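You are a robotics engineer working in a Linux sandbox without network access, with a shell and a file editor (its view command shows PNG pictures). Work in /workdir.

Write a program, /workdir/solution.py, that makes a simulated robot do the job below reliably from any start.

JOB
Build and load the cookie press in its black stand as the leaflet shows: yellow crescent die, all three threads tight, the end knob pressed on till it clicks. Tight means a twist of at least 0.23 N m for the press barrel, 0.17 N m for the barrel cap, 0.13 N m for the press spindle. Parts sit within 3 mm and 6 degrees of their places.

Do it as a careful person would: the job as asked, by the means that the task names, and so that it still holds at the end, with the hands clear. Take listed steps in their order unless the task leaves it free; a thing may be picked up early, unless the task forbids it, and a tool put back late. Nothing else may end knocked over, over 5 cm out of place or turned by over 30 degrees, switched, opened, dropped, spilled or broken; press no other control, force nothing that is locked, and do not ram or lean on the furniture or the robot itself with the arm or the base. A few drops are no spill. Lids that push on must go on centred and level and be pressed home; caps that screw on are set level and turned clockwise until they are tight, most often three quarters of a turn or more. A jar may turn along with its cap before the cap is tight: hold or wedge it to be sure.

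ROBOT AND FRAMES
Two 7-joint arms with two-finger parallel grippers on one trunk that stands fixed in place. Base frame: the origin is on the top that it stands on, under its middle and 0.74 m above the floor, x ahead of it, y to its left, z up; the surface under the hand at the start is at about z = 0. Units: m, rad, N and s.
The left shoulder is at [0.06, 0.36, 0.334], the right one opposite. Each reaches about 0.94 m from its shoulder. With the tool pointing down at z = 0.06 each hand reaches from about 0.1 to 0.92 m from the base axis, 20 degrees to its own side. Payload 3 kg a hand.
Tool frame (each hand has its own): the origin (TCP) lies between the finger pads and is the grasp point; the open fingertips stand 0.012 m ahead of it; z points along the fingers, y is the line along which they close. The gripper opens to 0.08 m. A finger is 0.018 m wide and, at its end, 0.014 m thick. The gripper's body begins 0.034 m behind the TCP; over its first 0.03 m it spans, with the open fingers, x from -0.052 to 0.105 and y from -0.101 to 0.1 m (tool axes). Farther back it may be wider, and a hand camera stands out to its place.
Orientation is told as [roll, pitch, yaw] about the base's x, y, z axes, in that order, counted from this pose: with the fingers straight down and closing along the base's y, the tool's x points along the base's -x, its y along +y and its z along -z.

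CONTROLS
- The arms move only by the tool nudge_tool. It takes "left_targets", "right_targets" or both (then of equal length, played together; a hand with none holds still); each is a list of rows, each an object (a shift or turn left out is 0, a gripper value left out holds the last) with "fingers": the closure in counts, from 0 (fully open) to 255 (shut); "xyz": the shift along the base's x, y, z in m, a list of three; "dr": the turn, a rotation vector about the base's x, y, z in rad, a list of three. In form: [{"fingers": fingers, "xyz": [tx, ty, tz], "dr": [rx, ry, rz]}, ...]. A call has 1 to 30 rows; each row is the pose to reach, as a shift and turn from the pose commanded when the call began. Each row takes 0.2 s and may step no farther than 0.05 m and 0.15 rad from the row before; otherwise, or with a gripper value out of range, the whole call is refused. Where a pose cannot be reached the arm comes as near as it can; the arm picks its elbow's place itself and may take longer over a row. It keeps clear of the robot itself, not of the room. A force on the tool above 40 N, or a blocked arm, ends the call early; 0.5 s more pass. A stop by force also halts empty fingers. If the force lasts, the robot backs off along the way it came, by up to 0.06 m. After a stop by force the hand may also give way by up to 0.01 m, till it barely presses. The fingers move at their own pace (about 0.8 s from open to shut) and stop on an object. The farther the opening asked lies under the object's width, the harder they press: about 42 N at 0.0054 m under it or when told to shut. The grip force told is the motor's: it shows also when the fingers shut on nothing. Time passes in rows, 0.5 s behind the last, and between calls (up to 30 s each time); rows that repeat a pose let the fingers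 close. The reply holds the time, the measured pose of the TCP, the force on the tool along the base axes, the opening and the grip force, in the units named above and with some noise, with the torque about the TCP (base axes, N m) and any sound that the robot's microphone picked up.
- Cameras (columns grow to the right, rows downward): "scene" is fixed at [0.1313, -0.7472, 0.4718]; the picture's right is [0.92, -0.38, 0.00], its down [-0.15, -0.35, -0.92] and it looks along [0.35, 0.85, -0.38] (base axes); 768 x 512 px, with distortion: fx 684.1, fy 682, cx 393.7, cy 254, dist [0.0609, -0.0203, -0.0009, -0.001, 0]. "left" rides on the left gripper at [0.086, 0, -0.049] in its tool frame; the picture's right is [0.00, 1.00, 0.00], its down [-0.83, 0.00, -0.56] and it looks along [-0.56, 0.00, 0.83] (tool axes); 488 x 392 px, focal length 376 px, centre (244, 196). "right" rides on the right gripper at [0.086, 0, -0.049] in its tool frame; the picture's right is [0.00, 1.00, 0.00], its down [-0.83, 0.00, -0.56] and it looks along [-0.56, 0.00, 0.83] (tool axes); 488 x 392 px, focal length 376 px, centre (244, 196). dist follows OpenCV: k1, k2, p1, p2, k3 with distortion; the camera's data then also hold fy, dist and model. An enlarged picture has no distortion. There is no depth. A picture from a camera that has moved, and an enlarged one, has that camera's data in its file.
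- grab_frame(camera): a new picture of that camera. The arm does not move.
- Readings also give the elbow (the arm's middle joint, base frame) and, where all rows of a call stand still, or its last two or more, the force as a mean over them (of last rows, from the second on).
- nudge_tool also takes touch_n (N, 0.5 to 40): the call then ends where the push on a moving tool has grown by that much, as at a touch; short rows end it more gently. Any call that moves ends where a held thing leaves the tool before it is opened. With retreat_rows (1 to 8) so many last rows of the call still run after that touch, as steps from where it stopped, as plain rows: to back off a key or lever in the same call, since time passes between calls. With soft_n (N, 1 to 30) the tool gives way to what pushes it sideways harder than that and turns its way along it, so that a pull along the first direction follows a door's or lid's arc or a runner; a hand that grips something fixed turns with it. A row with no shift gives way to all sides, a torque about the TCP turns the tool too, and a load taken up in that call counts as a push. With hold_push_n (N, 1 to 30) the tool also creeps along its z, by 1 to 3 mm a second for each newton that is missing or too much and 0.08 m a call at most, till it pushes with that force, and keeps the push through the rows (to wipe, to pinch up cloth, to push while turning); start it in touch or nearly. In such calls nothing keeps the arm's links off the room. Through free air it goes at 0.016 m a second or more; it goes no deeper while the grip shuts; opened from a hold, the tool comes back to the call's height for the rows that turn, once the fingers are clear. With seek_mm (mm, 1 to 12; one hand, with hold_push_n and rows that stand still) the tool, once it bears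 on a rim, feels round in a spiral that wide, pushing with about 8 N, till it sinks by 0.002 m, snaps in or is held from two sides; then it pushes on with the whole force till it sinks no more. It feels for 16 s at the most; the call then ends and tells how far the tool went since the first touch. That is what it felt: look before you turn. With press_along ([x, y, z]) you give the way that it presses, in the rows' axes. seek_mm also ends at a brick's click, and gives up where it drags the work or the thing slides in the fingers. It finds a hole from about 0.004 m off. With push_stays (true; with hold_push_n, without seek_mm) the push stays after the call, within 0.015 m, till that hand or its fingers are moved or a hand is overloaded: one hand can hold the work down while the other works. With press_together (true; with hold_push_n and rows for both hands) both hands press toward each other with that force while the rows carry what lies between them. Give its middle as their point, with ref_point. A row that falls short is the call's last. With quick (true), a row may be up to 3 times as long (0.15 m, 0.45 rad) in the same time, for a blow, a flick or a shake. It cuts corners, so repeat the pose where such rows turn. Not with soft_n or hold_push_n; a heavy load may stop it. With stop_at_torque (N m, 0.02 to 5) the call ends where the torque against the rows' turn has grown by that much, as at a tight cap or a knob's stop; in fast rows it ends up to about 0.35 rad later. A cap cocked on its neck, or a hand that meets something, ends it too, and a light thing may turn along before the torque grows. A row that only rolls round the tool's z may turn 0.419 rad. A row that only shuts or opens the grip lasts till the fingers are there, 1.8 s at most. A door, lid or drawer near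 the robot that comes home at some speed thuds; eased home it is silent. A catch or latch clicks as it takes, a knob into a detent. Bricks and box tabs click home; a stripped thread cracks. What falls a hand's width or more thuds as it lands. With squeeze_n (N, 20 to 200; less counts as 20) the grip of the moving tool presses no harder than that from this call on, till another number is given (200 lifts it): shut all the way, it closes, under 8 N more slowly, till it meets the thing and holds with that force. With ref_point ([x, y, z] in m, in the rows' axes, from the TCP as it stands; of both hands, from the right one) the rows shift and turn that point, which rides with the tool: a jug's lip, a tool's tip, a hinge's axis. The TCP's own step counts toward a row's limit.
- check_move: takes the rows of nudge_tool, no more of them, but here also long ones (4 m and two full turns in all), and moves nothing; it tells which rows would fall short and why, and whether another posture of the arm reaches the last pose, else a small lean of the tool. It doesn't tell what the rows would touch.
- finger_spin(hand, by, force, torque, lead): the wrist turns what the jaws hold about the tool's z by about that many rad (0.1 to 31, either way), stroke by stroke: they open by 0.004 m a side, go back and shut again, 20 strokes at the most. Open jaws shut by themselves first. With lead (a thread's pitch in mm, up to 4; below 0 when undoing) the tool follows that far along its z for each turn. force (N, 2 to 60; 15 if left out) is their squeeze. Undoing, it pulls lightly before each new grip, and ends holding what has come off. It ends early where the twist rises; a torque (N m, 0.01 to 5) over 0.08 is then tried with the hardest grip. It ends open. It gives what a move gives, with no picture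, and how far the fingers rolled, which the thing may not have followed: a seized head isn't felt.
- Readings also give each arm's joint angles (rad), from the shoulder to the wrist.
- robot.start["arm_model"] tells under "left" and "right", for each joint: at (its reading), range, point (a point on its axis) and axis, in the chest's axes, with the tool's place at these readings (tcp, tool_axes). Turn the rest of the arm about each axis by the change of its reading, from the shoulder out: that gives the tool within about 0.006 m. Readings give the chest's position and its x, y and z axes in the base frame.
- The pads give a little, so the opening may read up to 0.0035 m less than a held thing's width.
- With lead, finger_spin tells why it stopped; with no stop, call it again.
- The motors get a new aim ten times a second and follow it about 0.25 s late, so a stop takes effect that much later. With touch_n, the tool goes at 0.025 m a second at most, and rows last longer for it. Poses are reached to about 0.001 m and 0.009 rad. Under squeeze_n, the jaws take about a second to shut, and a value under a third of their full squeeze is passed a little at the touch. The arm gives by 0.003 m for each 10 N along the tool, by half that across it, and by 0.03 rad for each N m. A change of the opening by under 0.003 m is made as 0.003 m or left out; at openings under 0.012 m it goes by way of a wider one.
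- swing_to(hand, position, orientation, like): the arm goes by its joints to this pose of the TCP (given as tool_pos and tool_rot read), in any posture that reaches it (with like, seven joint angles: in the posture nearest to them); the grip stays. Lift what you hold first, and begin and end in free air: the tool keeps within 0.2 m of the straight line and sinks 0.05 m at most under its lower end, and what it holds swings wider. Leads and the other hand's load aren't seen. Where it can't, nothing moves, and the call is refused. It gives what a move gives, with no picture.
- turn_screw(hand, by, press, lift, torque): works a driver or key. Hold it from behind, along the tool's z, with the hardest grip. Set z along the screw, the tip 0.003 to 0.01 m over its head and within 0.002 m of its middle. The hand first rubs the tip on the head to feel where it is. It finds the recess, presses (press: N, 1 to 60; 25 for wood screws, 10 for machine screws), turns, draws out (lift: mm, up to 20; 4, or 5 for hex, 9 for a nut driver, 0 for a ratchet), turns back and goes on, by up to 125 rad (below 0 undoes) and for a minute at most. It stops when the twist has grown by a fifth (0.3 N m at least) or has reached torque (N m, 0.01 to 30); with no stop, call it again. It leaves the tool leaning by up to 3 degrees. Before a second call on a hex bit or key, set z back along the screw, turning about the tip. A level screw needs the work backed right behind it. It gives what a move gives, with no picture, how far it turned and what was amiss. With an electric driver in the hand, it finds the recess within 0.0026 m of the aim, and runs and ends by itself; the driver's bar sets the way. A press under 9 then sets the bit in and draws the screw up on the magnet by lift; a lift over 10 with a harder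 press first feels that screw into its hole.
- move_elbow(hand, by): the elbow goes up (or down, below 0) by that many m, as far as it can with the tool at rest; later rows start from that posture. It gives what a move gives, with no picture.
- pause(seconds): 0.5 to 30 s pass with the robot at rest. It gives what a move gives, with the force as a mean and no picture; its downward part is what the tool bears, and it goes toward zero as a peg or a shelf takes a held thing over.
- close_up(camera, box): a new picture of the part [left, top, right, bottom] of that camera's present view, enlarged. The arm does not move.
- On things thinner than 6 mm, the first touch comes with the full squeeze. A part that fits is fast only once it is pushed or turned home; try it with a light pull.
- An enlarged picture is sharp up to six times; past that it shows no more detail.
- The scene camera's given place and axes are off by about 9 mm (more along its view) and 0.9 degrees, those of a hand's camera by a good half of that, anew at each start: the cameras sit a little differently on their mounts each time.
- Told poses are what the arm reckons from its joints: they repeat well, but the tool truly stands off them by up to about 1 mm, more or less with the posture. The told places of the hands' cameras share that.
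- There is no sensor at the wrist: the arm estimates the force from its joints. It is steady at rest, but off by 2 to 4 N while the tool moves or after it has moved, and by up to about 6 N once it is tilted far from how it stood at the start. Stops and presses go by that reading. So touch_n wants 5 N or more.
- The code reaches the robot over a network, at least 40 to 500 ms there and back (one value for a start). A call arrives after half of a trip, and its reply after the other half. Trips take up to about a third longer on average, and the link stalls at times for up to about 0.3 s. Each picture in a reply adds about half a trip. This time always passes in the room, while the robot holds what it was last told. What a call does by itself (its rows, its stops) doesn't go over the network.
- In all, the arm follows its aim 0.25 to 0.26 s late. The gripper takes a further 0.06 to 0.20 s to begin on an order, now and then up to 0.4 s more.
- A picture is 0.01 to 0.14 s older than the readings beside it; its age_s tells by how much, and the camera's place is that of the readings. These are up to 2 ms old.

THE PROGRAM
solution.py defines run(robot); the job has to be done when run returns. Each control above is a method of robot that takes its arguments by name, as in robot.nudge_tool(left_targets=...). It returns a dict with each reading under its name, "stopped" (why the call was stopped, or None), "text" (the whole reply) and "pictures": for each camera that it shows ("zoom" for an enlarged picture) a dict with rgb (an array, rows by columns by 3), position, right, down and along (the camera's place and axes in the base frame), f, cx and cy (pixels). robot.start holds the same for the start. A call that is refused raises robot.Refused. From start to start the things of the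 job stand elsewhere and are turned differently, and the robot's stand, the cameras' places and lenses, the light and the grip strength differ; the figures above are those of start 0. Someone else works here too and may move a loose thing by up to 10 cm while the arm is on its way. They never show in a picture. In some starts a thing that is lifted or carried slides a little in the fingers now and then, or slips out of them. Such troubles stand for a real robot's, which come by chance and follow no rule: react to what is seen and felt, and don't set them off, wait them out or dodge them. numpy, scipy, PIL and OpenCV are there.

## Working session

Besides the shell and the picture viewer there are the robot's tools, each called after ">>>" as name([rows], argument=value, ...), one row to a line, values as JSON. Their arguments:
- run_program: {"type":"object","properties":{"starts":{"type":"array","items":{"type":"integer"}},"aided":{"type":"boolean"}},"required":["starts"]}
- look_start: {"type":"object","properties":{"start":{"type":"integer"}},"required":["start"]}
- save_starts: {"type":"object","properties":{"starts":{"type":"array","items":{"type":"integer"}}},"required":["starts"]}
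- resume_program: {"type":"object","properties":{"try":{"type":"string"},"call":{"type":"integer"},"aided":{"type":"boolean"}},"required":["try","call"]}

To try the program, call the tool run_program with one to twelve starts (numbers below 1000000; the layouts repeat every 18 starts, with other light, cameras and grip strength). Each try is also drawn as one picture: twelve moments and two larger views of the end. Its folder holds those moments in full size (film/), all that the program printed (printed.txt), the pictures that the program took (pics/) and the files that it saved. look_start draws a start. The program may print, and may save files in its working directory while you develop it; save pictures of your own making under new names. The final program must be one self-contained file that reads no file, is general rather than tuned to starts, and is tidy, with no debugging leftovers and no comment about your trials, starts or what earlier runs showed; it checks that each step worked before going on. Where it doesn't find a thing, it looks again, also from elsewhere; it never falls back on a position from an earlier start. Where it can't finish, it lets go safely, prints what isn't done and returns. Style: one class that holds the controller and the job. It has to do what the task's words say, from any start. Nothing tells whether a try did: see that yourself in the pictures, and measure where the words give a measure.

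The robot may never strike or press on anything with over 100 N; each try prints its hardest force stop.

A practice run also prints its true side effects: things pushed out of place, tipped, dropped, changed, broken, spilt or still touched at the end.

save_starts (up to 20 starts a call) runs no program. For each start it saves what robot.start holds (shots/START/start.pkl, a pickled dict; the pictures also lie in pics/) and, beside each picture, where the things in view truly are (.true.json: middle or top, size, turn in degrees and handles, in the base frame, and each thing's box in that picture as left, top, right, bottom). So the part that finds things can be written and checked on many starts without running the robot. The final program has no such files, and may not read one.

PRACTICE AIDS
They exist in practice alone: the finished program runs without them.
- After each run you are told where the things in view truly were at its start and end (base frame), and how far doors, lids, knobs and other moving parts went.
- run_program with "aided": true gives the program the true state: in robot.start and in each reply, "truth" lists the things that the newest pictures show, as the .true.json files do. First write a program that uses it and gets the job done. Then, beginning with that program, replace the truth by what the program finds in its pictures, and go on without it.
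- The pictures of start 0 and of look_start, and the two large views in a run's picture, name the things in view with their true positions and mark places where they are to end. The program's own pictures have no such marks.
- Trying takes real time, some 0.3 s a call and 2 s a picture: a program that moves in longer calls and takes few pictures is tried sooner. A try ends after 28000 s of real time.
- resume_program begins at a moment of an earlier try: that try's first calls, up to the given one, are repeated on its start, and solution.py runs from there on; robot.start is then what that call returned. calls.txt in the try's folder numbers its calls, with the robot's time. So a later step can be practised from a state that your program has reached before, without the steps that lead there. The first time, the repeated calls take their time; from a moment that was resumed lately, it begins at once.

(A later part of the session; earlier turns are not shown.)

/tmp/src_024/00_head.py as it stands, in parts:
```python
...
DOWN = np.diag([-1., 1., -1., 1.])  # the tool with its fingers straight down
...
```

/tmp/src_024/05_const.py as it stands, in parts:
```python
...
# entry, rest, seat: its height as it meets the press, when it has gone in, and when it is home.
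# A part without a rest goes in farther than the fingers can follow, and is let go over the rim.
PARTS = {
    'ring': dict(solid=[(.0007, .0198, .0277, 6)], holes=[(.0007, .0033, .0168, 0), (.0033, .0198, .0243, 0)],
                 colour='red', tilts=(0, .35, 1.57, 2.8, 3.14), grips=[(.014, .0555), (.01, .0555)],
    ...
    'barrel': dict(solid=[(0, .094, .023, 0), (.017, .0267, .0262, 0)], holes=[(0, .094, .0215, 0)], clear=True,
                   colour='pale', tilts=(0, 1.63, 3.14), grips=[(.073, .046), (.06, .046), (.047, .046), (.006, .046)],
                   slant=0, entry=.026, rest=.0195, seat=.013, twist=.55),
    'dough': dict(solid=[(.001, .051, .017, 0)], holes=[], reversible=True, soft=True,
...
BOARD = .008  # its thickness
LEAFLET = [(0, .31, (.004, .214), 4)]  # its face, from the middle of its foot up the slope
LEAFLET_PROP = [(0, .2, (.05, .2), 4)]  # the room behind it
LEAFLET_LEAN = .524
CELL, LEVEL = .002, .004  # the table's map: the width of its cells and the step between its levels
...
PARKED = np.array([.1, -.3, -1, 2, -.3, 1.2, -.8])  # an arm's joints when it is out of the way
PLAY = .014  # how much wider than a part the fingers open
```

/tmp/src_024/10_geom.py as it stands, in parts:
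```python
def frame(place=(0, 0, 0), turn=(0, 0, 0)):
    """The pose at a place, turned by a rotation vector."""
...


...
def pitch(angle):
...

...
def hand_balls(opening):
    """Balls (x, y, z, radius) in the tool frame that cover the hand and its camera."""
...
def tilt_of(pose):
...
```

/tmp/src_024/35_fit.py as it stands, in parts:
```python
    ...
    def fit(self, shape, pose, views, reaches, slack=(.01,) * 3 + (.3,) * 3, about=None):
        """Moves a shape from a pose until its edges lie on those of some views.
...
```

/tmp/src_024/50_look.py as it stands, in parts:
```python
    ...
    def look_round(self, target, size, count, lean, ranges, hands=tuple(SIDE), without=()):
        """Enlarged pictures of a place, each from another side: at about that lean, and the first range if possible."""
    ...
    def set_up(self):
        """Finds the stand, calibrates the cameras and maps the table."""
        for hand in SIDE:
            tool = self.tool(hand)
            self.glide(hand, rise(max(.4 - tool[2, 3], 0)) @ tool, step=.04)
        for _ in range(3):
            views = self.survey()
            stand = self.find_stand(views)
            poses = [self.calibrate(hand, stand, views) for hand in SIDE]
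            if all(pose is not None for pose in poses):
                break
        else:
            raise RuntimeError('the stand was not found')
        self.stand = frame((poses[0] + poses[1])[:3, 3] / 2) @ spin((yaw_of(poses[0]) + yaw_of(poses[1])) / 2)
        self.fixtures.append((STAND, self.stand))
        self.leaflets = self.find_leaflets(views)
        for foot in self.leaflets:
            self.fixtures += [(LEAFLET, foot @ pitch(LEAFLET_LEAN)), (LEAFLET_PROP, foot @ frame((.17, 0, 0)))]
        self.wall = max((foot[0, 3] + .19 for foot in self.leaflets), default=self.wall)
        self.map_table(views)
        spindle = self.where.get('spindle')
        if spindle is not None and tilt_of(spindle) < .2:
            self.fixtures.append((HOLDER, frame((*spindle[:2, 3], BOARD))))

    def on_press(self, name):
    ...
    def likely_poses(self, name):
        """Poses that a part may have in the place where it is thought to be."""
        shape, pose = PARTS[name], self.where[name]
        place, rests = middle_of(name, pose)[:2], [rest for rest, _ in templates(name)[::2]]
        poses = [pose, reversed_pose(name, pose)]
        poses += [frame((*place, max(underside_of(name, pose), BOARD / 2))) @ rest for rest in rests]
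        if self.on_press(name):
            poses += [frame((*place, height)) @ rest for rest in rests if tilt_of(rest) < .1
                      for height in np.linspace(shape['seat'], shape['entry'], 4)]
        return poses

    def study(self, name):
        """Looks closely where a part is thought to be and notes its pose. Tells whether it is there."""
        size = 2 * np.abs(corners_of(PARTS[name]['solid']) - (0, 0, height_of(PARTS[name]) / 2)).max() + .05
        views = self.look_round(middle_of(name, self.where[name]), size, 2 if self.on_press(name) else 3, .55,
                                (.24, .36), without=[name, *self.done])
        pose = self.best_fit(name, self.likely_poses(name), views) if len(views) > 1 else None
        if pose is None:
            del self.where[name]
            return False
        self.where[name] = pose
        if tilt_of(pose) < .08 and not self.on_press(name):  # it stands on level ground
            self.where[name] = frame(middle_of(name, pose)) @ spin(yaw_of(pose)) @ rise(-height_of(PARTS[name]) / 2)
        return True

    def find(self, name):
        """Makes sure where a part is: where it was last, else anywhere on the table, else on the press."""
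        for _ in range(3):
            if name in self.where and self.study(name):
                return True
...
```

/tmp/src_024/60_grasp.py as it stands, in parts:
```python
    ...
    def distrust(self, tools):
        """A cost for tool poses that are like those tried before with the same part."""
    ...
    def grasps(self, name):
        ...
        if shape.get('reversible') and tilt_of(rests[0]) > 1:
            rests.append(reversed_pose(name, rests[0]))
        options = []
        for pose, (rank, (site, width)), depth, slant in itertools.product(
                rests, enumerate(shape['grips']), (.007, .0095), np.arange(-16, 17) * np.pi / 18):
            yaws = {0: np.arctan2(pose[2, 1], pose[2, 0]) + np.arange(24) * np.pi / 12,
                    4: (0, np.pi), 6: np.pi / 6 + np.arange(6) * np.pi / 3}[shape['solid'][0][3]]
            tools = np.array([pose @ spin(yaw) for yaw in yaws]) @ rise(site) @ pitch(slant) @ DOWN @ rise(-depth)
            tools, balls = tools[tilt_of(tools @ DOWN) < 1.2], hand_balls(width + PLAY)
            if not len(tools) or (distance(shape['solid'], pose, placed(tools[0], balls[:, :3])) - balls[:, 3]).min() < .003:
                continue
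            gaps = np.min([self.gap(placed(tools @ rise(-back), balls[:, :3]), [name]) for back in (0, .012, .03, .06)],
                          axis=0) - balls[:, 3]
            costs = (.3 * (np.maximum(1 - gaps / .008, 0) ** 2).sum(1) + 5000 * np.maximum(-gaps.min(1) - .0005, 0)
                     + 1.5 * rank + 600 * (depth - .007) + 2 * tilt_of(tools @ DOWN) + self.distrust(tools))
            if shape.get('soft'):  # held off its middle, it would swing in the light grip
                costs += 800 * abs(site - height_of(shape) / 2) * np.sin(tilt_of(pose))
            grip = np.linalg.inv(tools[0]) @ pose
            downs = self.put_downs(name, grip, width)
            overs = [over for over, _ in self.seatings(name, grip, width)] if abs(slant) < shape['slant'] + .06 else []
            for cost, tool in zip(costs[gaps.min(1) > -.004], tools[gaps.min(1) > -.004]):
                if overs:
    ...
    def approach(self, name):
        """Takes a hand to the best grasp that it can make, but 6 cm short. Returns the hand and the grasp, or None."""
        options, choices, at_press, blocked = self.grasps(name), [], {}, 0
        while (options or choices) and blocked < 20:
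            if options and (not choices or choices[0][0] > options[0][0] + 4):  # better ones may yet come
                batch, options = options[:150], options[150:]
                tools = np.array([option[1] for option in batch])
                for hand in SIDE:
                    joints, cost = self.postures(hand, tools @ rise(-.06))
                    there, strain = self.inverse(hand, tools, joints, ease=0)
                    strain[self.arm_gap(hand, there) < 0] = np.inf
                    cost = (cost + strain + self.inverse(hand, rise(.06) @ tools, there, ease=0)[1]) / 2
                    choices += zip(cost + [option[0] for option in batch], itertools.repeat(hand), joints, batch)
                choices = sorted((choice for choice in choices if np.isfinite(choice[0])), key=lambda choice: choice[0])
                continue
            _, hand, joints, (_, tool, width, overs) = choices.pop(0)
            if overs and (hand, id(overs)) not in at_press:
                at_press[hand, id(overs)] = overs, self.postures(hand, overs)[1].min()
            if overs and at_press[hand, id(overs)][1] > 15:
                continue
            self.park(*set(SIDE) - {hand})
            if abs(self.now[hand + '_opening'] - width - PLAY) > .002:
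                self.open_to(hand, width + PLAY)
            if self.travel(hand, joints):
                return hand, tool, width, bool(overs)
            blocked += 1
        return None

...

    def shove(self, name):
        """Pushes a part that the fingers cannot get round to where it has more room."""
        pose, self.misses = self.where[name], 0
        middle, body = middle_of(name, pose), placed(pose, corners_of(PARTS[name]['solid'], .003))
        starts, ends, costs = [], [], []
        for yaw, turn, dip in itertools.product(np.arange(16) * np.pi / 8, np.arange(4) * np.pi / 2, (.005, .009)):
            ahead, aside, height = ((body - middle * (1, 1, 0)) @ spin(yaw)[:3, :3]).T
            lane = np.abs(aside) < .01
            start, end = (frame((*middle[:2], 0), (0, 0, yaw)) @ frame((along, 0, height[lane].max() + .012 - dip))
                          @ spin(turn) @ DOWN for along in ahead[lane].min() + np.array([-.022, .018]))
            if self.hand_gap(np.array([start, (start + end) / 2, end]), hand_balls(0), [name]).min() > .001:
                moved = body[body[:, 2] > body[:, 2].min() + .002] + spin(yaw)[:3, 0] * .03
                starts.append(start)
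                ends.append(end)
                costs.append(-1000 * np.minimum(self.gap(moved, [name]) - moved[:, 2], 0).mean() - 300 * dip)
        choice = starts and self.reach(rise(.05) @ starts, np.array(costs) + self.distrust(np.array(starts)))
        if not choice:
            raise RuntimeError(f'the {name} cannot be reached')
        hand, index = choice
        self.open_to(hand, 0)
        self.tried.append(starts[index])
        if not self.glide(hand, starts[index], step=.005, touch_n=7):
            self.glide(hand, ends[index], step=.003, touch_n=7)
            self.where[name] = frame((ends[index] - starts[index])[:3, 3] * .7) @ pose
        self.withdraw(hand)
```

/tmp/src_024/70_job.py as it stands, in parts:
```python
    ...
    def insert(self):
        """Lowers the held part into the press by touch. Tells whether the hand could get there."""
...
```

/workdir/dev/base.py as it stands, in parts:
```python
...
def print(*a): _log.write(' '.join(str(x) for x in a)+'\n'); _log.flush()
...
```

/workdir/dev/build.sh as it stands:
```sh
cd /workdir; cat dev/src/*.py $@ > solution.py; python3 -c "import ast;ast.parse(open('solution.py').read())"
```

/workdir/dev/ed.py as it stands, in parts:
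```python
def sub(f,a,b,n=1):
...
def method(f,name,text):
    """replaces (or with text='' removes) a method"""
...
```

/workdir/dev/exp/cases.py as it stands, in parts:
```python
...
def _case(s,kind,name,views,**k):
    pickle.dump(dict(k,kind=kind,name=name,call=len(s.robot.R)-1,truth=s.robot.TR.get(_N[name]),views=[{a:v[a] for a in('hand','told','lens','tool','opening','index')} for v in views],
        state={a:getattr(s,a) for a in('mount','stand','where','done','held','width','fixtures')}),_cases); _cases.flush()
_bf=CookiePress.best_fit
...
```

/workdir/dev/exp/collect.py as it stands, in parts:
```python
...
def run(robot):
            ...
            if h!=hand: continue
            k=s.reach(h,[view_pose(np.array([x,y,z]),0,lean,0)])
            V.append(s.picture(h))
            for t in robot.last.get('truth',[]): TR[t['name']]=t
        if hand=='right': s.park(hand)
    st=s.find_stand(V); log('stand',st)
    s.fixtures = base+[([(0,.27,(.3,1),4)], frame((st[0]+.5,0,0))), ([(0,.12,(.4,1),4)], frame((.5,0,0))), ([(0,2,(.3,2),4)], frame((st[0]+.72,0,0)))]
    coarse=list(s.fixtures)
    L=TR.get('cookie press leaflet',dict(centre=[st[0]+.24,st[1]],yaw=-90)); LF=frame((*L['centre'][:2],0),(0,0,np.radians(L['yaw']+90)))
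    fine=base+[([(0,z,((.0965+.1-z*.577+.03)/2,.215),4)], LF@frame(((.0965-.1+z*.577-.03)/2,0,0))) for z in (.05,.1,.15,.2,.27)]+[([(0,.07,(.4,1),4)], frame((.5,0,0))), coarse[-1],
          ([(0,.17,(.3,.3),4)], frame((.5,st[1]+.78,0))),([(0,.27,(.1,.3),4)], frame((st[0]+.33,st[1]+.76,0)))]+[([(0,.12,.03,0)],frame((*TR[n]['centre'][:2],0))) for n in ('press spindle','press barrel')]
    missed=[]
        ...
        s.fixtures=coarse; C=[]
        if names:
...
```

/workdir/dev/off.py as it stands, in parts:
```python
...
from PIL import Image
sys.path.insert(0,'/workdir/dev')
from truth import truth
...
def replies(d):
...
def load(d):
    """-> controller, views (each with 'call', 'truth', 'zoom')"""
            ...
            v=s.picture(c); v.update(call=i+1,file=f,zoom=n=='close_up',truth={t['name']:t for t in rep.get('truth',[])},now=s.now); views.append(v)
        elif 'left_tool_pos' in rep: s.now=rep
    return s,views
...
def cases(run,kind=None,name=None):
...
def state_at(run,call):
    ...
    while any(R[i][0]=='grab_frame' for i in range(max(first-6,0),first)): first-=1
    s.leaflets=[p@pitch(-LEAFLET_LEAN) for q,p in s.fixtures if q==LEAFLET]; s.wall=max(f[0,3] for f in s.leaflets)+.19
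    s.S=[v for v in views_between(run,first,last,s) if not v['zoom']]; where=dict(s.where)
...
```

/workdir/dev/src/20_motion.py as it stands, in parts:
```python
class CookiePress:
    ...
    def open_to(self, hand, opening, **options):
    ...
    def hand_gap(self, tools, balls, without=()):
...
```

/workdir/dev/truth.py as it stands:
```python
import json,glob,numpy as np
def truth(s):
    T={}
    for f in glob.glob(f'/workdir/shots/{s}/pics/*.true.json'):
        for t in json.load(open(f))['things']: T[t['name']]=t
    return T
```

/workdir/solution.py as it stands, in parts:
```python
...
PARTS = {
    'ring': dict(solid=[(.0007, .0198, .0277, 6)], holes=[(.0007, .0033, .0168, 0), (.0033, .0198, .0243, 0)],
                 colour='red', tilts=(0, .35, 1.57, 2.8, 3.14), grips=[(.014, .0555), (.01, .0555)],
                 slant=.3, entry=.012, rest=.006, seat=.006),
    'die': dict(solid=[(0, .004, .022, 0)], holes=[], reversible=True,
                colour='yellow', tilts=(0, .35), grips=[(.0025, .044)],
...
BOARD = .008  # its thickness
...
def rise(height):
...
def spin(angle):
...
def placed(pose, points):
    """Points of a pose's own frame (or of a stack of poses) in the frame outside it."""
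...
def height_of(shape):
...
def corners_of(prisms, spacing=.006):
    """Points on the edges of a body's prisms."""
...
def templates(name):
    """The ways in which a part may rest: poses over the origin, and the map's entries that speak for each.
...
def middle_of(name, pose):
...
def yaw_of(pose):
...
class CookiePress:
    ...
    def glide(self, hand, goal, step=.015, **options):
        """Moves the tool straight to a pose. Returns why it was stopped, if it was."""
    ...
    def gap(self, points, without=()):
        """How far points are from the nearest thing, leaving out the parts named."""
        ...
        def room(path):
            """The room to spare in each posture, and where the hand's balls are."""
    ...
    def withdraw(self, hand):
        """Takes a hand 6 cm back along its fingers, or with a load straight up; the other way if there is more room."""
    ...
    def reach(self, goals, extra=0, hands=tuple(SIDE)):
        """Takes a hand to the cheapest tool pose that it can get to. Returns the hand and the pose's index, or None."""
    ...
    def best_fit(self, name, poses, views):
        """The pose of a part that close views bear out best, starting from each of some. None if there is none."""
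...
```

```bash
cd /workdir && python3 - <<'E'
import sys,json,glob; sys.path.insert(0,'/workdir/dev')
from off import *
R=replies('runs/024_start5')
print([t for t in R[0][2]['truth'] if 'leaflet' in t['name']])
for i in range(186,206):
    n,k,r=R[i]
    if isinstance(r,str): print(i,r[:80]); continue
    l=[t for t in r.get('truth',[]) if 'press leaflet' in t['name']]
    print(i,n,r.get('left_tool_pos'),r.get('left_tool_rot'),r.get('left_wrist_force'),r.get('stopped'),[(t['centre'],t.get('yaw')) for t in l])
E
```

```text
[{'name': 'cookie press leaflet', 'centre': [0.601, 0.072, 0.133], 'size': [0.42, 0.193, 0.265], 'yaw': -82.0, 'tilt': 0, 'foot_top_z': [0.0, 0.265]}]
186 swing_to [0.3438, 0.8171, 0.4337] [0.107, -0.052, -0.005] [0.8, -1.4, -1.4] None [([0.601, 0.072, 0.133], -82.0)]
187 swing_to [0.3435, 0.8175, 0.4336] [0.107, -0.052, -0.005] [0.8, -1.2, -1.7] None []
188 swing_to [0.3438, 0.8171, 0.4337] [0.107, -0.052, -0.005] [1.4, -1.4, -0.8] None []
189 swing_to [0.5703, 0.386, 0.163] [0.002, -0.195, -2.093] [1.1, -2.0, 1.2] None [([0.601, 0.072, 0.133], -82.0)]
190 close_up None None None None [([0.601, 0.072, 0.133], -82.0)]
191 nudge_tool [0.5703, 0.3859, 0.1632] [0.001, -0.2, -2.093] [0.5, -1.9, 1.1] None [([0.601, 0.072, 0.133], -82.0)]
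192 swing_to [0.5775, 0.3634, 0.089] [-0.272, -0.298, -2.023] [3.9, -0.4, -1.7] None [([0.601, 0.072, 0.133], -82.0)]
193 nudge_tool [0.5749, 0.362, 0.0795] [-0.279, -0.298, -2.03] [2.9, 1.0, -0.5] None [([0.601, 0.072, 0.133], -82.0)]
194 close_up None None None None [([0.601, 0.072, 0.133], -82.0)]
195 nudge_tool [0.5655, 0.3587, 0.0568] [-0.27, -0.298, -2.032] [2.3, 0.6, -0.8] None [([0.601, 0.072, 0.133], -82.0)]
196 close_up None None None None [([0.601, 0.072, 0.133], -82.0)]
197 nudge_tool [0.5563, 0.356, 0.0338] [-0.279, -0.307, -2.019] [2.2, 0.8, 0.5] None []
198 nudge_tool [0.5565, 0.356, 0.0341] [-0.279, -0.308, -2.019] [2.1, 0.8, 0.4] None []
199 pause [0.5565, 0.356, 0.0341] [-0.279, -0.307, -2.021] [2.2, 0.8, 0.5] None []
200 nudge_tool [0.5561, 0.3557, 0.0935] [-0.279, -0.307, -2.021] [0.4, 0.0, -2.8] None [([0.597, 0.067, 0.133], -81.0)]
201 pause [0.5562, 0.3556, 0.0933] [-0.279, -0.307, -2.021] [0.3, 0.0, -2.9] None [([0.597, 0.067, 0.133], -81.0)]
202 pause [0.5562, 0.3557, 0.0933] [-0.279, -0.307, -2.021] [0.4, -0.1, -2.9] None [([0.597, 0.067, 0.133], -81.0)]
203 nudge_tool [0.556, 0.3557, 0.1537] [-0.279, -0.307, -2.019] [0.9, -2.1, -1.4] None [([0.597, 0.066, 0.133], -80.0)]
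204 pause [0.5562, 0.3557, 0.1538] [-0.279, -0.307, -2.021] [0.8, -2.1, -1.5] None [([0.597, 0.066, 0.133], -80.0)]
205 nudge_tool [0.5561, 0.3564, 0.2142] [-0.279, -0.307, -2.019] [1.5, -0.7, -3.4] None [([0.597, 0.066, 0.133], -80.0)]
```

```bash
cd /workdir && python3 - <<'E'
import sys; sys.path.insert(0,'dev')
from ed import *
sub('05_const.py',"""LEAFLET = [(0, .31, (.004, .214), 4)]  # its face, from the middle of its foot up the slope
LEAFLET_PROP = [(0, .2, (.05, .2), 4)]  # the room behind it
""","""LEAFLET = [(0, .31, (.09, .218), 4)]  # a leaning block that takes in a leaflet and its prop
""")
sub('50_look.py',"""        for foot in self.leaflets:
            self.fixtures += [(LEAFLET, foot @ pitch(LEAFLET_LEAN)), (LEAFLET_PROP, foot @ frame((.17, 0, 0)))]
""","""        self.fixtures += [(LEAFLET, foot @ pitch(LEAFLET_LEAN) @ frame((.086, 0, 0))) for foot in self.leaflets]
""")
sub('05_const.py',"grips=[(.073, .046), (.06, .046), (.047, .046), (.006, .046)],\n                   slant=0,",
    "\n                   grips=[(.073, .046), (.06, .046), (.047, .046), (.086, .046), (.022, .0524), (.006, .046)],\n                   slant=0,")
sub('05_const.py',"tilts=(0, 1.63, 3.14), \n","tilts=(0, 1.63, 3.14),\n")
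sub('05_const.py',"PLAY = .014  # how much wider than a part the fingers open","PLAY, TIGHT_PLAY = .014, .0075  # how much wider than a part the fingers open, as a rule and where room is short")
sub('05_const.py',"# A part without a rest goes in farther than the fingers can follow, and is let go over the rim.\n",
"# A part without a rest goes in farther than the fingers can follow, and is let go over the rim.\n# twist: the torque to which it is tightened. play: how far off the axis it may sit, if it is a loose fit.\n")
sub('60_grasp.py',"tools, balls = tools[tilt_of(tools @ DOWN) < 1.2], hand_balls(width + PLAY)","tools, balls = tools[tilt_of(tools @ DOWN) < 1.2], hand_balls(width + TIGHT_PLAY)")
sub('60_grasp.py',"costs = (.3 * (np.maximum(1 - gaps / .008, 0) ** 2).sum(1) + 5000 * np.maximum(-gaps.min(1) - .0005, 0)",
    "costs = (.3 * (np.maximum(1 - gaps / .009, 0) ** 2).sum(1) + 20000 * np.maximum(-gaps.min(1), 0)")
sub('60_grasp.py',"""            if abs(self.now[hand + '_opening'] - width - PLAY) > .002:
                self.open_to(hand, width + PLAY)
""","""            play = PLAY if self.hand_gap(tool, hand_balls(width + PLAY), [name]) > .003 else TIGHT_PLAY
            if abs(self.now[hand + '_opening'] - width - play) > .001:
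                self.open_to(hand, width + play)
""")
sub('dev/off.py' if 0 else '/workdir/dev/off.py',"s.leaflets=[p@pitch(-LEAFLET_LEAN) for q,p in s.fixtures if q==LEAFLET]; ","",0)
sub('/workdir/dev/exp/cases.py',"'width','fixtures')","'width','fixtures','leaflets')")
E
grep -n "PLAY" dev/src/*.py
```

```text
dev/src/05_const.py:58:PLAY, TIGHT_PLAY = .014, .0075  # how much wider than a part the fingers open, as a rule and where room is short
dev/src/60_grasp.py:23:        free = self.hand_gap(ends, hand_balls(width + PLAY), [name]) > -.0005
dev/src/60_grasp.py:28:        balls, options = hand_balls(width + PLAY), []
dev/src/60_grasp.py:57:            tools, balls = tools[tilt_of(tools @ DOWN) < 1.2], hand_balls(width + TIGHT_PLAY)
dev/src/60_grasp.py:97:            play = PLAY if self.hand_gap(tool, hand_balls(width + PLAY), [name]) > .003 else TIGHT_PLAY
dev/src/60_grasp.py:158:            self.open_to(hand, width + PLAY)
dev/src/60_grasp.py:187:        self.open_to(hand, width + PLAY)
dev/src/60_grasp.py:209:        balls = hand_balls(self.width + PLAY)
dev/src/70_job.py:66:            self.open_to(hand, width + 2 * PLAY)
```

```bash
cd /workdir && python3 - <<'E'
import sys; sys.path.insert(0,'dev')
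from ed import *
sub('50_look.py',"""        place, rests = middle_of(name, pose)[:2], [rest for rest, _ in templates(name)[::2]]
""","""        place, rests = middle_of(name, pose)[:2], [rest for rest, _ in templates(name)]
        rests = rests[::1 + (len(rests) > 60)]
""")
method('50_look.py','study','''
    def study(self, name):
        """Looks closely where a part is thought to be and notes its pose. Tells whether it is there."""
        size = 2 * np.abs(corners_of(PARTS[name]['solid']) - (0, 0, height_of(PARTS[name]) / 2)).max() + .05
        views = self.look_round(middle_of(name, self.where[name]), size, 2 if self.on_press(name) else 3, .55,
                                (.24, .36), without=[name, *self.done])
        for _ in range(2):  # where it isn't quite in its place, the first fit may mistake how it lies
            pose = self.best_fit(name, self.likely_poses(name), views) if len(views) > 1 else None
            expected = middle_of(name, self.where.pop(name))
            if pose is None:
                return False
            self.where[name] = pose
            if np.linalg.norm((middle_of(name, pose) - expected)[:2]) < .002:
                break
        if tilt_of(pose) < .08 and not self.on_press(name):  # it stands on level ground
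            self.where[name] = frame(middle_of(name, pose)) @ spin(yaw_of(pose)) @ rise(-height_of(PARTS[name]) / 2)
        return True
''')
method('60_grasp.py','shove','''
    def shove(self, name):
        """Pushes a part that the fingers cannot get round to where it has more room."""
        pose, self.misses = self.where[name], 0
        middle, body = middle_of(name, pose), placed(pose, corners_of(PARTS[name]['solid'], .003))
        upper = body[body[:, 2] > max(body[:, 2].min(), BOARD) + .002]
        starts, ends, costs = [], [], []
        for yaw, turn, dip in itertools.product(np.arange(16) * np.pi / 8, np.arange(4) * np.pi / 2, (.005, .009)):
            ahead, aside, height = ((body - middle * (1, 1, 0)) @ spin(yaw)[:3, :3]).T
            lane = np.abs(aside) < .01
            start, end = (frame((*middle[:2], 0), (0, 0, yaw)) @ frame((along, 0, height[lane].max() + .012 - dip))
                          @ spin(turn) @ DOWN for along in ahead[lane].min() + np.array([-.022, .018]))
            if self.hand_gap(np.array([start, (start + end) / 2, end]), hand_balls(0), [name]).min() > .001:
                gaps = self.gap(upper + np.linspace(0, .035, 5)[:, None, None] * spin(yaw)[:3, 0], [name])
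                if gaps.min(initial=0) > gaps[0].min(initial=0) - .001:
                    starts.append(start)
                    ends.append(end)
                    costs.append(-1000 * np.minimum(gaps[-1] - upper[:, 2], 0).sum() / len(body) - 300 * dip)
        choice = starts and self.reach(rise(.05) @ starts, np.array(costs) + self.distrust(np.array(starts)))
        if not choice:
            raise RuntimeError(f'the {name} cannot be reached')
        hand, index = choice
        self.open_to(hand, 0)
        self.tried.append(starts[index])
        if not self.glide(hand, starts[index], step=.005, touch_n=7):
            self.glide(hand, ends[index], step=.003, touch_n=7)
        self.withdraw(hand)
        del self.where[name]  # it may have rolled on or moved its neighbours, so the table is to be mapped anew
''')
E
bash dev/build.sh dev/exp/log.py dev/exp/trace.py dev/exp/cases.py; python3 -m pyflakes solution.py 2>/dev/null | head
```

```text
(no output)
```

>>> run_program(starts=[6,8,9,12,13,14,15,16], aided=true)

```text
start 6: the program ran to its end; ended at 1307 s after 585 calls; force stops 2, the hardest at 190 N; side effects: none; picture: runs/025_start6/film.png
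truly, at the start (base frame, m): nose ring middle [0.365, 0.049, 0.017], turned 146.0 degrees; crescent die middle [0.275, 0.185, 0.018], turned -90.0 degrees; dough log middle [0.352, 0.178, 0.034], turned -143.0 degrees; press piston middle [0.274, -0.324, 0.028], turned 156.0 degrees; cross handle middle [0.219, -0.135, 0.014], turned 105.0 degrees; press barrel middle [0.457, 0.329, 0.025], turned 48.0 degrees; barrel cap middle [0.405, -0.125, 0.02], turned 179.0 degrees; press spindle middle [0.328, -0.313, 0.063], turned -97.0 degrees; end knob middle [0.292, -0.122, 0.017], turned -121.0 degrees; cookie press leaflet middle [0.583, -0.038, 0.133], turned -95.0 degrees; thumb nut middle [0.46, 0.37, 0.008], turned -90.0 degrees; upper bearing block middle [0.393, 0.405, 0.019], turned -90.0 degrees; die board middle [0.32, 0.185, 0.008], turned -90.0 degrees; dough chute middle [0.47, 0.48, 0.017], turned -90.0 degrees; star die middle [0.275, 0.27, 0.018], turned -90.0 degrees; upper bearing block middle [0.393, 0.475, 0.019], turned -90.0 degrees
truly, at the end (base frame, m): nose ring middle [0.35, -0.08, 0.017], turned -144.0 degrees; crescent die middle [0.33, -0.019, 0.008], turned -154.0 degrees; dough log middle [0.363, 0.093, 0.034], turned -145.0 degrees; press piston middle [0.274, -0.328, 0.028], turned 156.0 degrees; cross handle middle [0.219, -0.138, 0.013], turned 104.0 degrees; press barrel middle [0.457, 0.329, 0.025], turned 48.0 degrees; barrel cap middle [0.405, -0.128, 0.02], turned -177.0 degrees; press spindle middle [0.328, -0.319, 0.063], turned -98.0 degrees; end knob middle [0.294, -0.126, 0.017], turned -122.0 degrees
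Trying again: the fingers missed the barrel
Trying again: the fingers missed the barrel
Trying again: the fingers missed the barrel
Trying again: the fingers missed the barrel
Trying again: the fingers missed the barrel
Trying again: the fingers missed the barrel
Trying again: the fingers missed the barrel
Trying again: the fingers missed the barrel
Trying again: the fingers missed the barrel
Trying again: the fingers missed the barrel
Trying again: the fingers missed the barrel
Trying again: the fingers missed the barrel
Trying again: the fingers missed the barrel
Trying again: the fingers missed the barrel
Trying again: the fingers missed the barrel
Trying again: the fingers missed the barrel
Trying again: the fingers missed the barrel
Trying again: the fingers missed the barrel
Trying again: the fingers missed the barrel
Not done: barrel, dough, piston, cap, spindle, handle, knob (the barrel could not be fitted)

start 8: the program ran to its end; ended at 426 s after 227 calls; force stops 0; side effects: none; picture: runs/025_start8/film.png
truly, at the start (base frame, m): nose ring middle [0.335, 0.198, 0.016], turned 44.0 degrees; crescent die middle [0.198, 0.284, 0.018], turned -92.0 degrees; dough log middle [0.323, 0.294, 0.034], turned -171.0 degrees; press piston middle [0.251, -0.178, 0.028], turned -19.0 degrees; cross handle middle [0.193, -0.259, 0.015], turned 157.0 degrees; press barrel middle [0.325, 0.373, 0.031], turned -138.0 degrees; barrel cap middle [0.27, -0.074, 0.023], turned -148.0 degrees; press spindle middle [0.282, -0.278, 0.063], turned -91.0 degrees; end knob middle [0.323, -0.296, 0.017], turned 44.0 degrees; cookie press leaflet middle [0.544, 0.091, 0.133], turned -96.0 degrees; thumb nut middle [0.41, 0.42, 0.008], turned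 -90.0 degrees; upper bearing block middle [0.343, 0.455, 0.019], turned -90.0 degrees; die board middle [0.243, 0.283, 0.008], turned -92.0 degrees; flower die middle [0.195, 0.2, 0.018], turned -92.0 degrees; dough chute middle [0.42, 0.53, 0.017], turned -90.0 degrees; middle bearing block middle [0.275, 0.455, 0.021], turned -90.0 degrees
truly, at the end (base frame, m): nose ring middle [0.28, 0.03, 0.016], turned 91.0 degrees; crescent die middle [0.198, 0.284, 0.018], turned -92.0 degrees; dough log middle [0.323, 0.294, 0.034], turned -171.0 degrees; press piston middle [0.251, -0.178, 0.028], turned -19.0 degrees; cross handle middle [0.193, -0.259, 0.015], turned 157.0 degrees; press barrel middle [0.322, 0.369, 0.03], turned -130.0 degrees; barrel cap middle [0.27, -0.074, 0.023], turned -148.0 degrees; press spindle middle [0.282, -0.278, 0.063], turned -91.0 degrees; end knob middle [0.323, -0.296, 0.017], turned 44.0 degrees; dough roller leaflet middle [0.584, 0.72, 0.133], turned -90.0 degrees
Trying again: the die cannot be reached
Trying again: the die cannot be reached
Trying again: the die cannot be reached
Trying again: the die cannot be reached
Trying again: the die cannot be reached
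Trying again: the die cannot be reached
Trying again: the die cannot be reached
Trying again: the die cannot be reached
Trying again: the die cannot be reached
Trying again: the die cannot be reached
Trying again: the die cannot be reached
Trying again: the die cannot be reached
Trying again: the die cannot be reached
Trying again: the die cannot be reached
Trying again: the die cannot be reached
Trying again: the die cannot be reached
Trying again: the die cannot be reached
Trying again: the die cannot be reached
Trying again: the die cannot be reached
Trying again: the die cannot be reached
Not done: die, barrel, dough, piston, cap, spindle, handle, knob (the die could not be fitted)

start 9: the program ran to its end; ended at 504 s after 229 calls; force stops 0; side effects: none; picture: runs/025_start9/film.png
truly, at the start (base frame, m): nose ring middle [0.318, 0.217, 0.018], turned 77.0 degrees; crescent die middle [0.201, 0.321, 0.018], turned -93.0 degrees; dough log middle [0.263, 0.306, 0.034], turned -111.0 degrees; press piston middle [0.22, -0.261, 0.028], turned -126.0 degrees; cross handle middle [0.222, -0.084, 0.015], turned -37.0 degrees; press barrel middle [0.275, 0.38, 0.033], turned 98.0 degrees; barrel cap middle [0.344, -0.052, 0.023], turned 55.0 degrees; press spindle middle [0.284, -0.252, 0.063], turned -111.0 degrees; end knob middle [0.268, -0.189, 0.017], turned -49.0 degrees; cookie press leaflet middle [0.529, 0.043, 0.133], turned -86.0 degrees; thumb nut middle [0.41, 0.47, 0.008], turned -90.0 degrees; upper bearing block middle [0.343, 0.505, 0.019], turned -90.0 degrees; die board middle [0.246, 0.319, 0.008], turned -93.0 degrees; middle bearing block middle [0.275, 0.505, 0.021], turned -90.0 degrees; dough chute middle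 [0.42, 0.58, 0.017], turned -90.0 degrees; star die middle [0.205, 0.406, 0.018], turned -93.0 degrees
truly, at the end (base frame, m): nose ring middle [0.318, 0.217, 0.018], turned 77.0 degrees; crescent die middle [0.201, 0.321, 0.018], turned -93.0 degrees; dough log middle [0.263, 0.306, 0.034], turned -111.0 degrees; press piston middle [0.22, -0.261, 0.028], turned -126.0 degrees; cross handle middle [0.222, -0.084, 0.015], turned -37.0 degrees; press barrel middle [0.275, 0.38, 0.033], turned 98.0 degrees; barrel cap middle [0.344, -0.052, 0.023], turned 55.0 degrees; press spindle middle [0.284, -0.252, 0.063], turned -111.0 degrees; end knob middle [0.268, -0.189, 0.017], turned -49.0 degrees; dough roller leaflet middle [0.584, 0.77, 0.133], turned -90.0 degrees; bridge bar middle [0.417, 0.77, 0.006], turned -90.0 degrees; dough chute middle [0.42, 0.96, 0.017], turned -90.0 degrees
Not done: ring, die, barrel, dough, piston, cap, spindle, handle, knob (the ring was not found)

start 12: the program ran to its end; ended at 1142 s after 507 calls; force stops 1, the hardest at 48 N; side effects: none; picture: runs/025_start12/film.png
truly, at the start (base frame, m): nose ring middle [0.316, 0.129, 0.018], turned 178.0 degrees; crescent die middle [0.21, 0.247, 0.018], turned -94.0 degrees; dough log middle [0.274, 0.359, 0.034], turned 73.0 degrees; press piston middle [0.209, -0.161, 0.028], turned -72.0 degrees; cross handle middle [0.229, -0.263, 0.015], turned -92.0 degrees; press barrel middle [0.34, 0.347, 0.033], turned 95.0 degrees; barrel cap middle [0.295, -0.068, 0.023], turned 95.0 degrees; press spindle middle [0.321, -0.276, 0.063], turned -89.0 degrees; end knob middle [0.362, -0.286, 0.017], turned -112.0 degrees; cookie press leaflet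 middle [0.528, 0.149, 0.133], turned -83.0 degrees; thumb nut middle [0.41, 0.42, 0.008], turned -90.0 degrees; die board middle [0.255, 0.245, 0.008], turned -94.0 degrees; upper bearing block middle [0.343, 0.455, 0.019], turned -90.0 degrees; spindle board middle [0.279, -0.192, 0.019], turned -89.0 degrees; flower die middle [0.205, 0.163, 0.018], turned -94.0 degrees; star die middle [0.216, 0.332, 0.018], turned -94.0 degrees
truly, at the end (base frame, m): nose ring middle [0.28, 0.03, 0.016], turned -151.0 degrees; dough log middle [0.278, 0.031, 0.039], turned 167.0 degrees; press piston middle [0.28, 0.03, 0.085], turned -65.0 degrees; cross handle middle [0.281, 0.03, 0.198], turned -3.0 degrees; press barrel middle [0.28, 0.03, 0.06], turned -101.0 degrees; barrel cap middle [0.28, 0.03, 0.112], turned 112.0 degrees; press spindle middle [0.28, 0.03, 0.16], turned 177.0 degrees; end knob middle [0.28, 0.03, 0.214], turned -112.0 degrees; plain roller middle [0.306, 0.979, 0.036], turned -90.0 degrees; dough roller leaflet middle [0.584, 0.72, 0.133], turned -90.0 degrees; dough chute middle [0.42, 0.91, 0.017], turned -90.0 degrees; handwheel roller middle [0.216, 0.97, 0.036], turned -90.0 degrees; bridge bar middle [0.417, 0.72, 0.006], turned -90.0 degrees
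Trying again: the right arm was stopped on its way: stopped (right hand): the held thing left the tool; the commanded pose is now the measured one
Trying again: the right hand did not get to its place: stopped in row 2 (right hand): the force on the tool passed its limit at 48 N (the readings are from after the stop); the commanded pose is now the measured one

start 13: the program ran to its end; ended at 1097 s after 475 calls; force stops 0; side effects: none; picture: runs/025_start13/film.png
truly, at the start (base frame, m): nose ring middle [0.387, 0.268, 0.015], turned -154.0 degrees; crescent die middle [0.233, 0.342, 0.018], turned -84.0 degrees; dough log middle [0.415, 0.361, 0.017], turned 94.0 degrees; press piston middle [0.247, -0.028, 0.028], turned -19.0 degrees; cross handle middle [0.31, -0.107, 0.015], turned -7.0 degrees; press barrel middle [0.296, 0.463, 0.033], turned -166.0 degrees; barrel cap middle [0.352, 0.064, 0.022], turned -61.0 degrees; press spindle middle [0.36, -0.16, 0.063], turned -90.0 degrees; end knob middle [0.369, -0.215, 0.009], turned 92.0 degrees; cookie press leaflet middle [0.589, 0.16, 0.133], turned -81.0 degrees; spindle board middle [0.32, -0.075, 0.019], turned -90.0 degrees; thumb nut middle [0.46, 0.52, 0.008], turned -90.0 degrees; upper bearing block middle [0.393, 0.555, 0.019], turned -90.0 degrees; dough chute middle [0.47, 0.63, 0.017], turned -90.0 degrees; upper bearing block middle [0.393, 0.625, 0.019], turned -90.0 degrees; middle bearing block middle [0.325, 0.555, 0.021], turned -90.0 degrees
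truly, at the end (base frame, m): nose ring middle [0.33, 0.13, 0.016], turned -90.0 degrees; crescent die middle [0.33, 0.13, 0.011], turned 16.0 degrees; dough log middle [0.415, 0.361, 0.017], turned 94.0 degrees; press piston middle [0.247, -0.028, 0.028], turned -19.0 degrees; cross handle middle [0.31, -0.107, 0.015], turned -7.0 degrees; press barrel middle [0.272, 0.504, 0.025], turned 97.0 degrees; barrel cap middle [0.352, 0.064, 0.022], turned -61.0 degrees; press spindle middle [0.36, -0.16, 0.063], turned -90.0 degrees; end knob middle [0.369, -0.215, 0.009], turned 92.0 degrees; bridge bar middle [0.467, 0.82, 0.006], turned -90.0 degrees
Trying again: the barrel cannot be reached
Trying again: the barrel cannot be reached
Trying again: the barrel cannot be reached
Trying again: the barrel cannot be reached
Trying again: the barrel cannot be reached
Trying again: the barrel cannot be reached
Trying again: the barrel cannot be reached
Trying again: the barrel cannot be reached
Trying again: the barrel cannot be reached
Trying again: the barrel cannot be reached
Trying again: the barrel cannot be reached
Trying again: the barrel cannot be reached
Trying again: the barrel cannot be reached
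Trying again: the barrel cannot be reached
Trying again: the barrel cannot be reached
Trying again: the barrel cannot be reached
Trying again: the barrel cannot be reached
Trying again: the barrel cannot be reached
Trying again: the barrel cannot be reached
Not done: barrel, dough, piston, cap, spindle, handle, knob (the barrel could not be fitted)

start 14: the program ran to its end; ended at 679 s after 354 calls; force stops 0; side effects: none; picture: runs/025_start14/film.png
truly, at the start (base frame, m): nose ring middle [0.322, 0.207, 0.018], turned -86.0 degrees; crescent die middle [0.214, 0.326, 0.018], turned -89.0 degrees; dough log middle [0.315, 0.341, 0.034], turned -166.0 degrees; press piston middle [0.366, -0.105, 0.025], turned 170.0 degrees; cross handle middle [0.251, -0.134, 0.015], turned 87.0 degrees; press barrel middle [0.344, 0.47, 0.025], turned 63.0 degrees; barrel cap middle [0.367, 0.038, 0.02], turned -77.0 degrees; press spindle middle [0.31, -0.16, 0.063], turned -90.0 degrees; end knob middle [0.283, -0.211, 0.012], turned 169.0 degrees; cookie press leaflet middle [0.562, 0.148, 0.133], turned -91.0 degrees; thumb nut middle [0.41, 0.52, 0.008], turned -90.0 degrees; upper bearing block middle [0.343, 0.555, 0.019], turned -90.0 degrees; dough chute middle [0.42, 0.63, 0.017], turned -90.0 degrees; die board middle [0.259, 0.327, 0.008], turned -89.0 degrees; upper bearing block middle [0.343, 0.625, 0.019], turned -90.0 degrees; middle bearing block middle [0.275, 0.555, 0.021], turned -90.0 degrees
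truly, at the end (base frame, m): nose ring middle [0.28, 0.131, 0.016], turned -90.0 degrees; crescent die middle [0.214, 0.326, 0.018], turned -89.0 degrees; dough log middle [0.315, 0.341, 0.034], turned -166.0 degrees; press piston middle [0.366, -0.105, 0.025], turned 170.0 degrees; cross handle middle [0.251, -0.134, 0.015], turned 87.0 degrees; press barrel middle [0.344, 0.47, 0.025], turned 63.0 degrees; barrel cap middle [0.367, 0.038, 0.02], turned -77.0 degrees; press spindle middle [0.31, -0.16, 0.063], turned -90.0 degrees; end knob middle [0.283, -0.211, 0.012], turned 169.0 degrees; dough roller leaflet middle [0.584, 0.82, 0.133], turned -90.0 degrees; bridge bar middle [0.417, 0.82, 0.006], turned -90.0 degrees
Trying again: the die cannot be reached
Trying again: the right hand did not get to its place: it fell short
Trying again: the die cannot be reached
Trying again: the die cannot be reached
Trying again: the die cannot be reached
Trying again: the right hand did not get to its place: it fell short
Trying again: the right hand did not get to its place: it fell short
Trying again: the die cannot be reached
Trying again: the right hand did not get to its place: it fell short
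Trying again: the right hand did not get to its place: it fell short
Trying again: the fingers did not get round the die
Trying again: the right hand did not get to its place: it fell short
Trying again: the fingers did not get round the die
Trying again: the die cannot be reached
Trying again: the right hand did not get to its place: it fell short
Trying again: the right hand did not get to its place: it fell short
Trying again: the right hand did not get to its place: it fell short
Trying again: the die cannot be reached
Trying again: the right hand did not get to its place: it fell short
Trying again: the fingers did not get round the die
Not done: die, barrel, dough, piston, cap, spindle, handle, knob (the die could not be fitted)

start 15: the program ran to its end; ended at 1898 s after 901 calls; force stops 0; side effects: none; picture: runs/025_start15/film.png
truly, at the start (base frame, m): nose ring middle [0.36, 0.172, 0.016], turned -33.0 degrees; crescent die middle [0.225, 0.285, 0.018], turned -90.0 degrees; dough log middle [0.31, 0.285, 0.034], turned -90.0 degrees; press piston middle [0.172, -0.093, 0.024], turned -130.0 degrees; cross handle middle [0.231, -0.261, 0.015], turned 112.0 degrees; press barrel middle [0.32, 0.423, 0.031], turned 120.0 degrees; barrel cap middle [0.338, -0.014, 0.022], turned 2.0 degrees; press spindle middle [0.314, -0.217, 0.063], turned -89.0 degrees; end knob middle [0.298, -0.169, 0.017], turned -74.0 degrees; cookie press leaflet middle [0.518, 0.184, 0.133], turned -89.0 degrees; thumb nut middle [0.41, 0.47, 0.008], turned -90.0 degrees; die board middle [0.27, 0.285, 0.008], turned -90.0 degrees; flower die middle [0.225, 0.2, 0.018], turned -90.0 degrees; upper bearing block middle [0.343, 0.505, 0.019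], turned -90.0 degrees; star die middle [0.225, 0.37, 0.018], turned -90.0 degrees
truly, at the end (base frame, m): nose ring middle [0.28, 0.08, 0.016], turned -28.0 degrees; dough log middle [0.281, 0.08, 0.039], turned -113.0 degrees; press piston middle [0.281, 0.08, 0.085], turned -154.0 degrees; cross handle middle [0.28, 0.08, 0.198], turned 133.0 degrees; press barrel middle [0.28, 0.08, 0.06], turned 55.0 degrees; barrel cap middle [0.28, 0.08, 0.112], turned 28.0 degrees; press spindle middle [0.28, 0.08, 0.16], turned -168.0 degrees; end knob middle [0.28, 0.08, 0.214], turned -72.0 degrees; dough roller leaflet middle [0.584, 0.77, 0.133], turned -90.0 degrees
Trying again: the left hand did not get to its place: it fell short
Trying again: the fingers did not get round the handle
Trying again: the fingers did not get round the handle
Trying again: the left hand did not get to its place: it fell short
Trying again: the left hand did not get to its place: it fell short
Trying again: the fingers did not get round the handle
Trying again: the left hand did not get to its place: it fell short
Trying again: the fingers did not get round the handle
Trying again: the fingers did not get round the handle
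Trying again: the fingers did not get round the handle

start 16: the program ran to its end; ended at 1194 s after 484 calls; force stops 0; side effects: none; picture: runs/025_start16/film.png
truly, at the start (base frame, m): nose ring middle [0.379, 0.186, 0.017], turned -147.0 degrees; crescent die middle [0.237, 0.277, 0.018], turned -85.0 degrees; dough log middle [0.342, 0.298, 0.034], turned 1.0 degrees; press piston middle [0.22, -0.034, 0.024], turned -82.0 degrees; cross handle middle [0.29, -0.181, 0.015], turned -1.0 degrees; press barrel middle [0.354, 0.462, 0.025], turned 72.0 degrees; barrel cap middle [0.418, -0.023, 0.02], turned 162.0 degrees; press spindle middle [0.36, -0.21, 0.063], turned -90.0 degrees; end knob middle [0.291, -0.281, 0.009], turned -32.0 degrees; cookie press leaflet middle [0.606, 0.122, 0.133], turned -97.0 degrees; thumb nut middle [0.46, 0.47, 0.008], turned -90.0 degrees; upper bearing block middle [0.393, 0.505, 0.019], turned -90.0 degrees; dough chute middle [0.47, 0.58, 0.017], turned -90.0 degrees; middle bearing block middle [0.325, 0.507, 0.021], turned -93.0 degrees; upper bearing block middle [0.393, 0.575, 0.019], turned -90.0 degrees; die board middle [0.282, 0.282, 0.008], turned -85.0 degrees
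truly, at the end (base frame, m): nose ring middle [0.331, 0.08, 0.016], turned -150.0 degrees; crescent die middle [0.331, 0.08, 0.011], turned -85.0 degrees; dough log middle [0.342, 0.298, 0.034], turned 1.0 degrees; press piston middle [0.22, -0.034, 0.024], turned -82.0 degrees; cross handle middle [0.29, -0.181, 0.015], turned -1.0 degrees; press barrel middle [0.34, 0.452, 0.025], turned 73.0 degrees; barrel cap middle [0.418, -0.023, 0.02], turned 162.0 degrees; press spindle middle [0.36, -0.21, 0.063], turned -90.0 degrees; end knob middle [0.291, -0.281, 0.009], turned -32.0 degrees; bridge bar middle [0.467, 0.77, 0.006], turned -90.0 degrees
Trying again: the barrel did not come up with the hand
Trying again: the fingers did not get round the barrel
Trying again: the fingers did not get round the barrel
Trying again: the barrel cannot be reached
Trying again: the barrel cannot be reached
Trying again: the barrel cannot be reached
Trying again: the barrel cannot be reached
Trying again: the barrel cannot be reached
Trying again: the barrel cannot be reached
Trying again: the barrel cannot be reached
Trying again: the barrel cannot be reached
Trying again: the barrel cannot be reached
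Trying again: the barrel cannot be reached
Trying again: the barrel cannot be reached
Trying again: the barrel cannot be reached
Trying again: the barrel cannot be reached
Trying again: the barrel cannot be reached
Trying again: the barrel cannot be reached
Trying again: the barrel cannot be reached
Not done: barrel, dough, piston, cap, spindle, handle, knob (the barrel could not be fitted)
```

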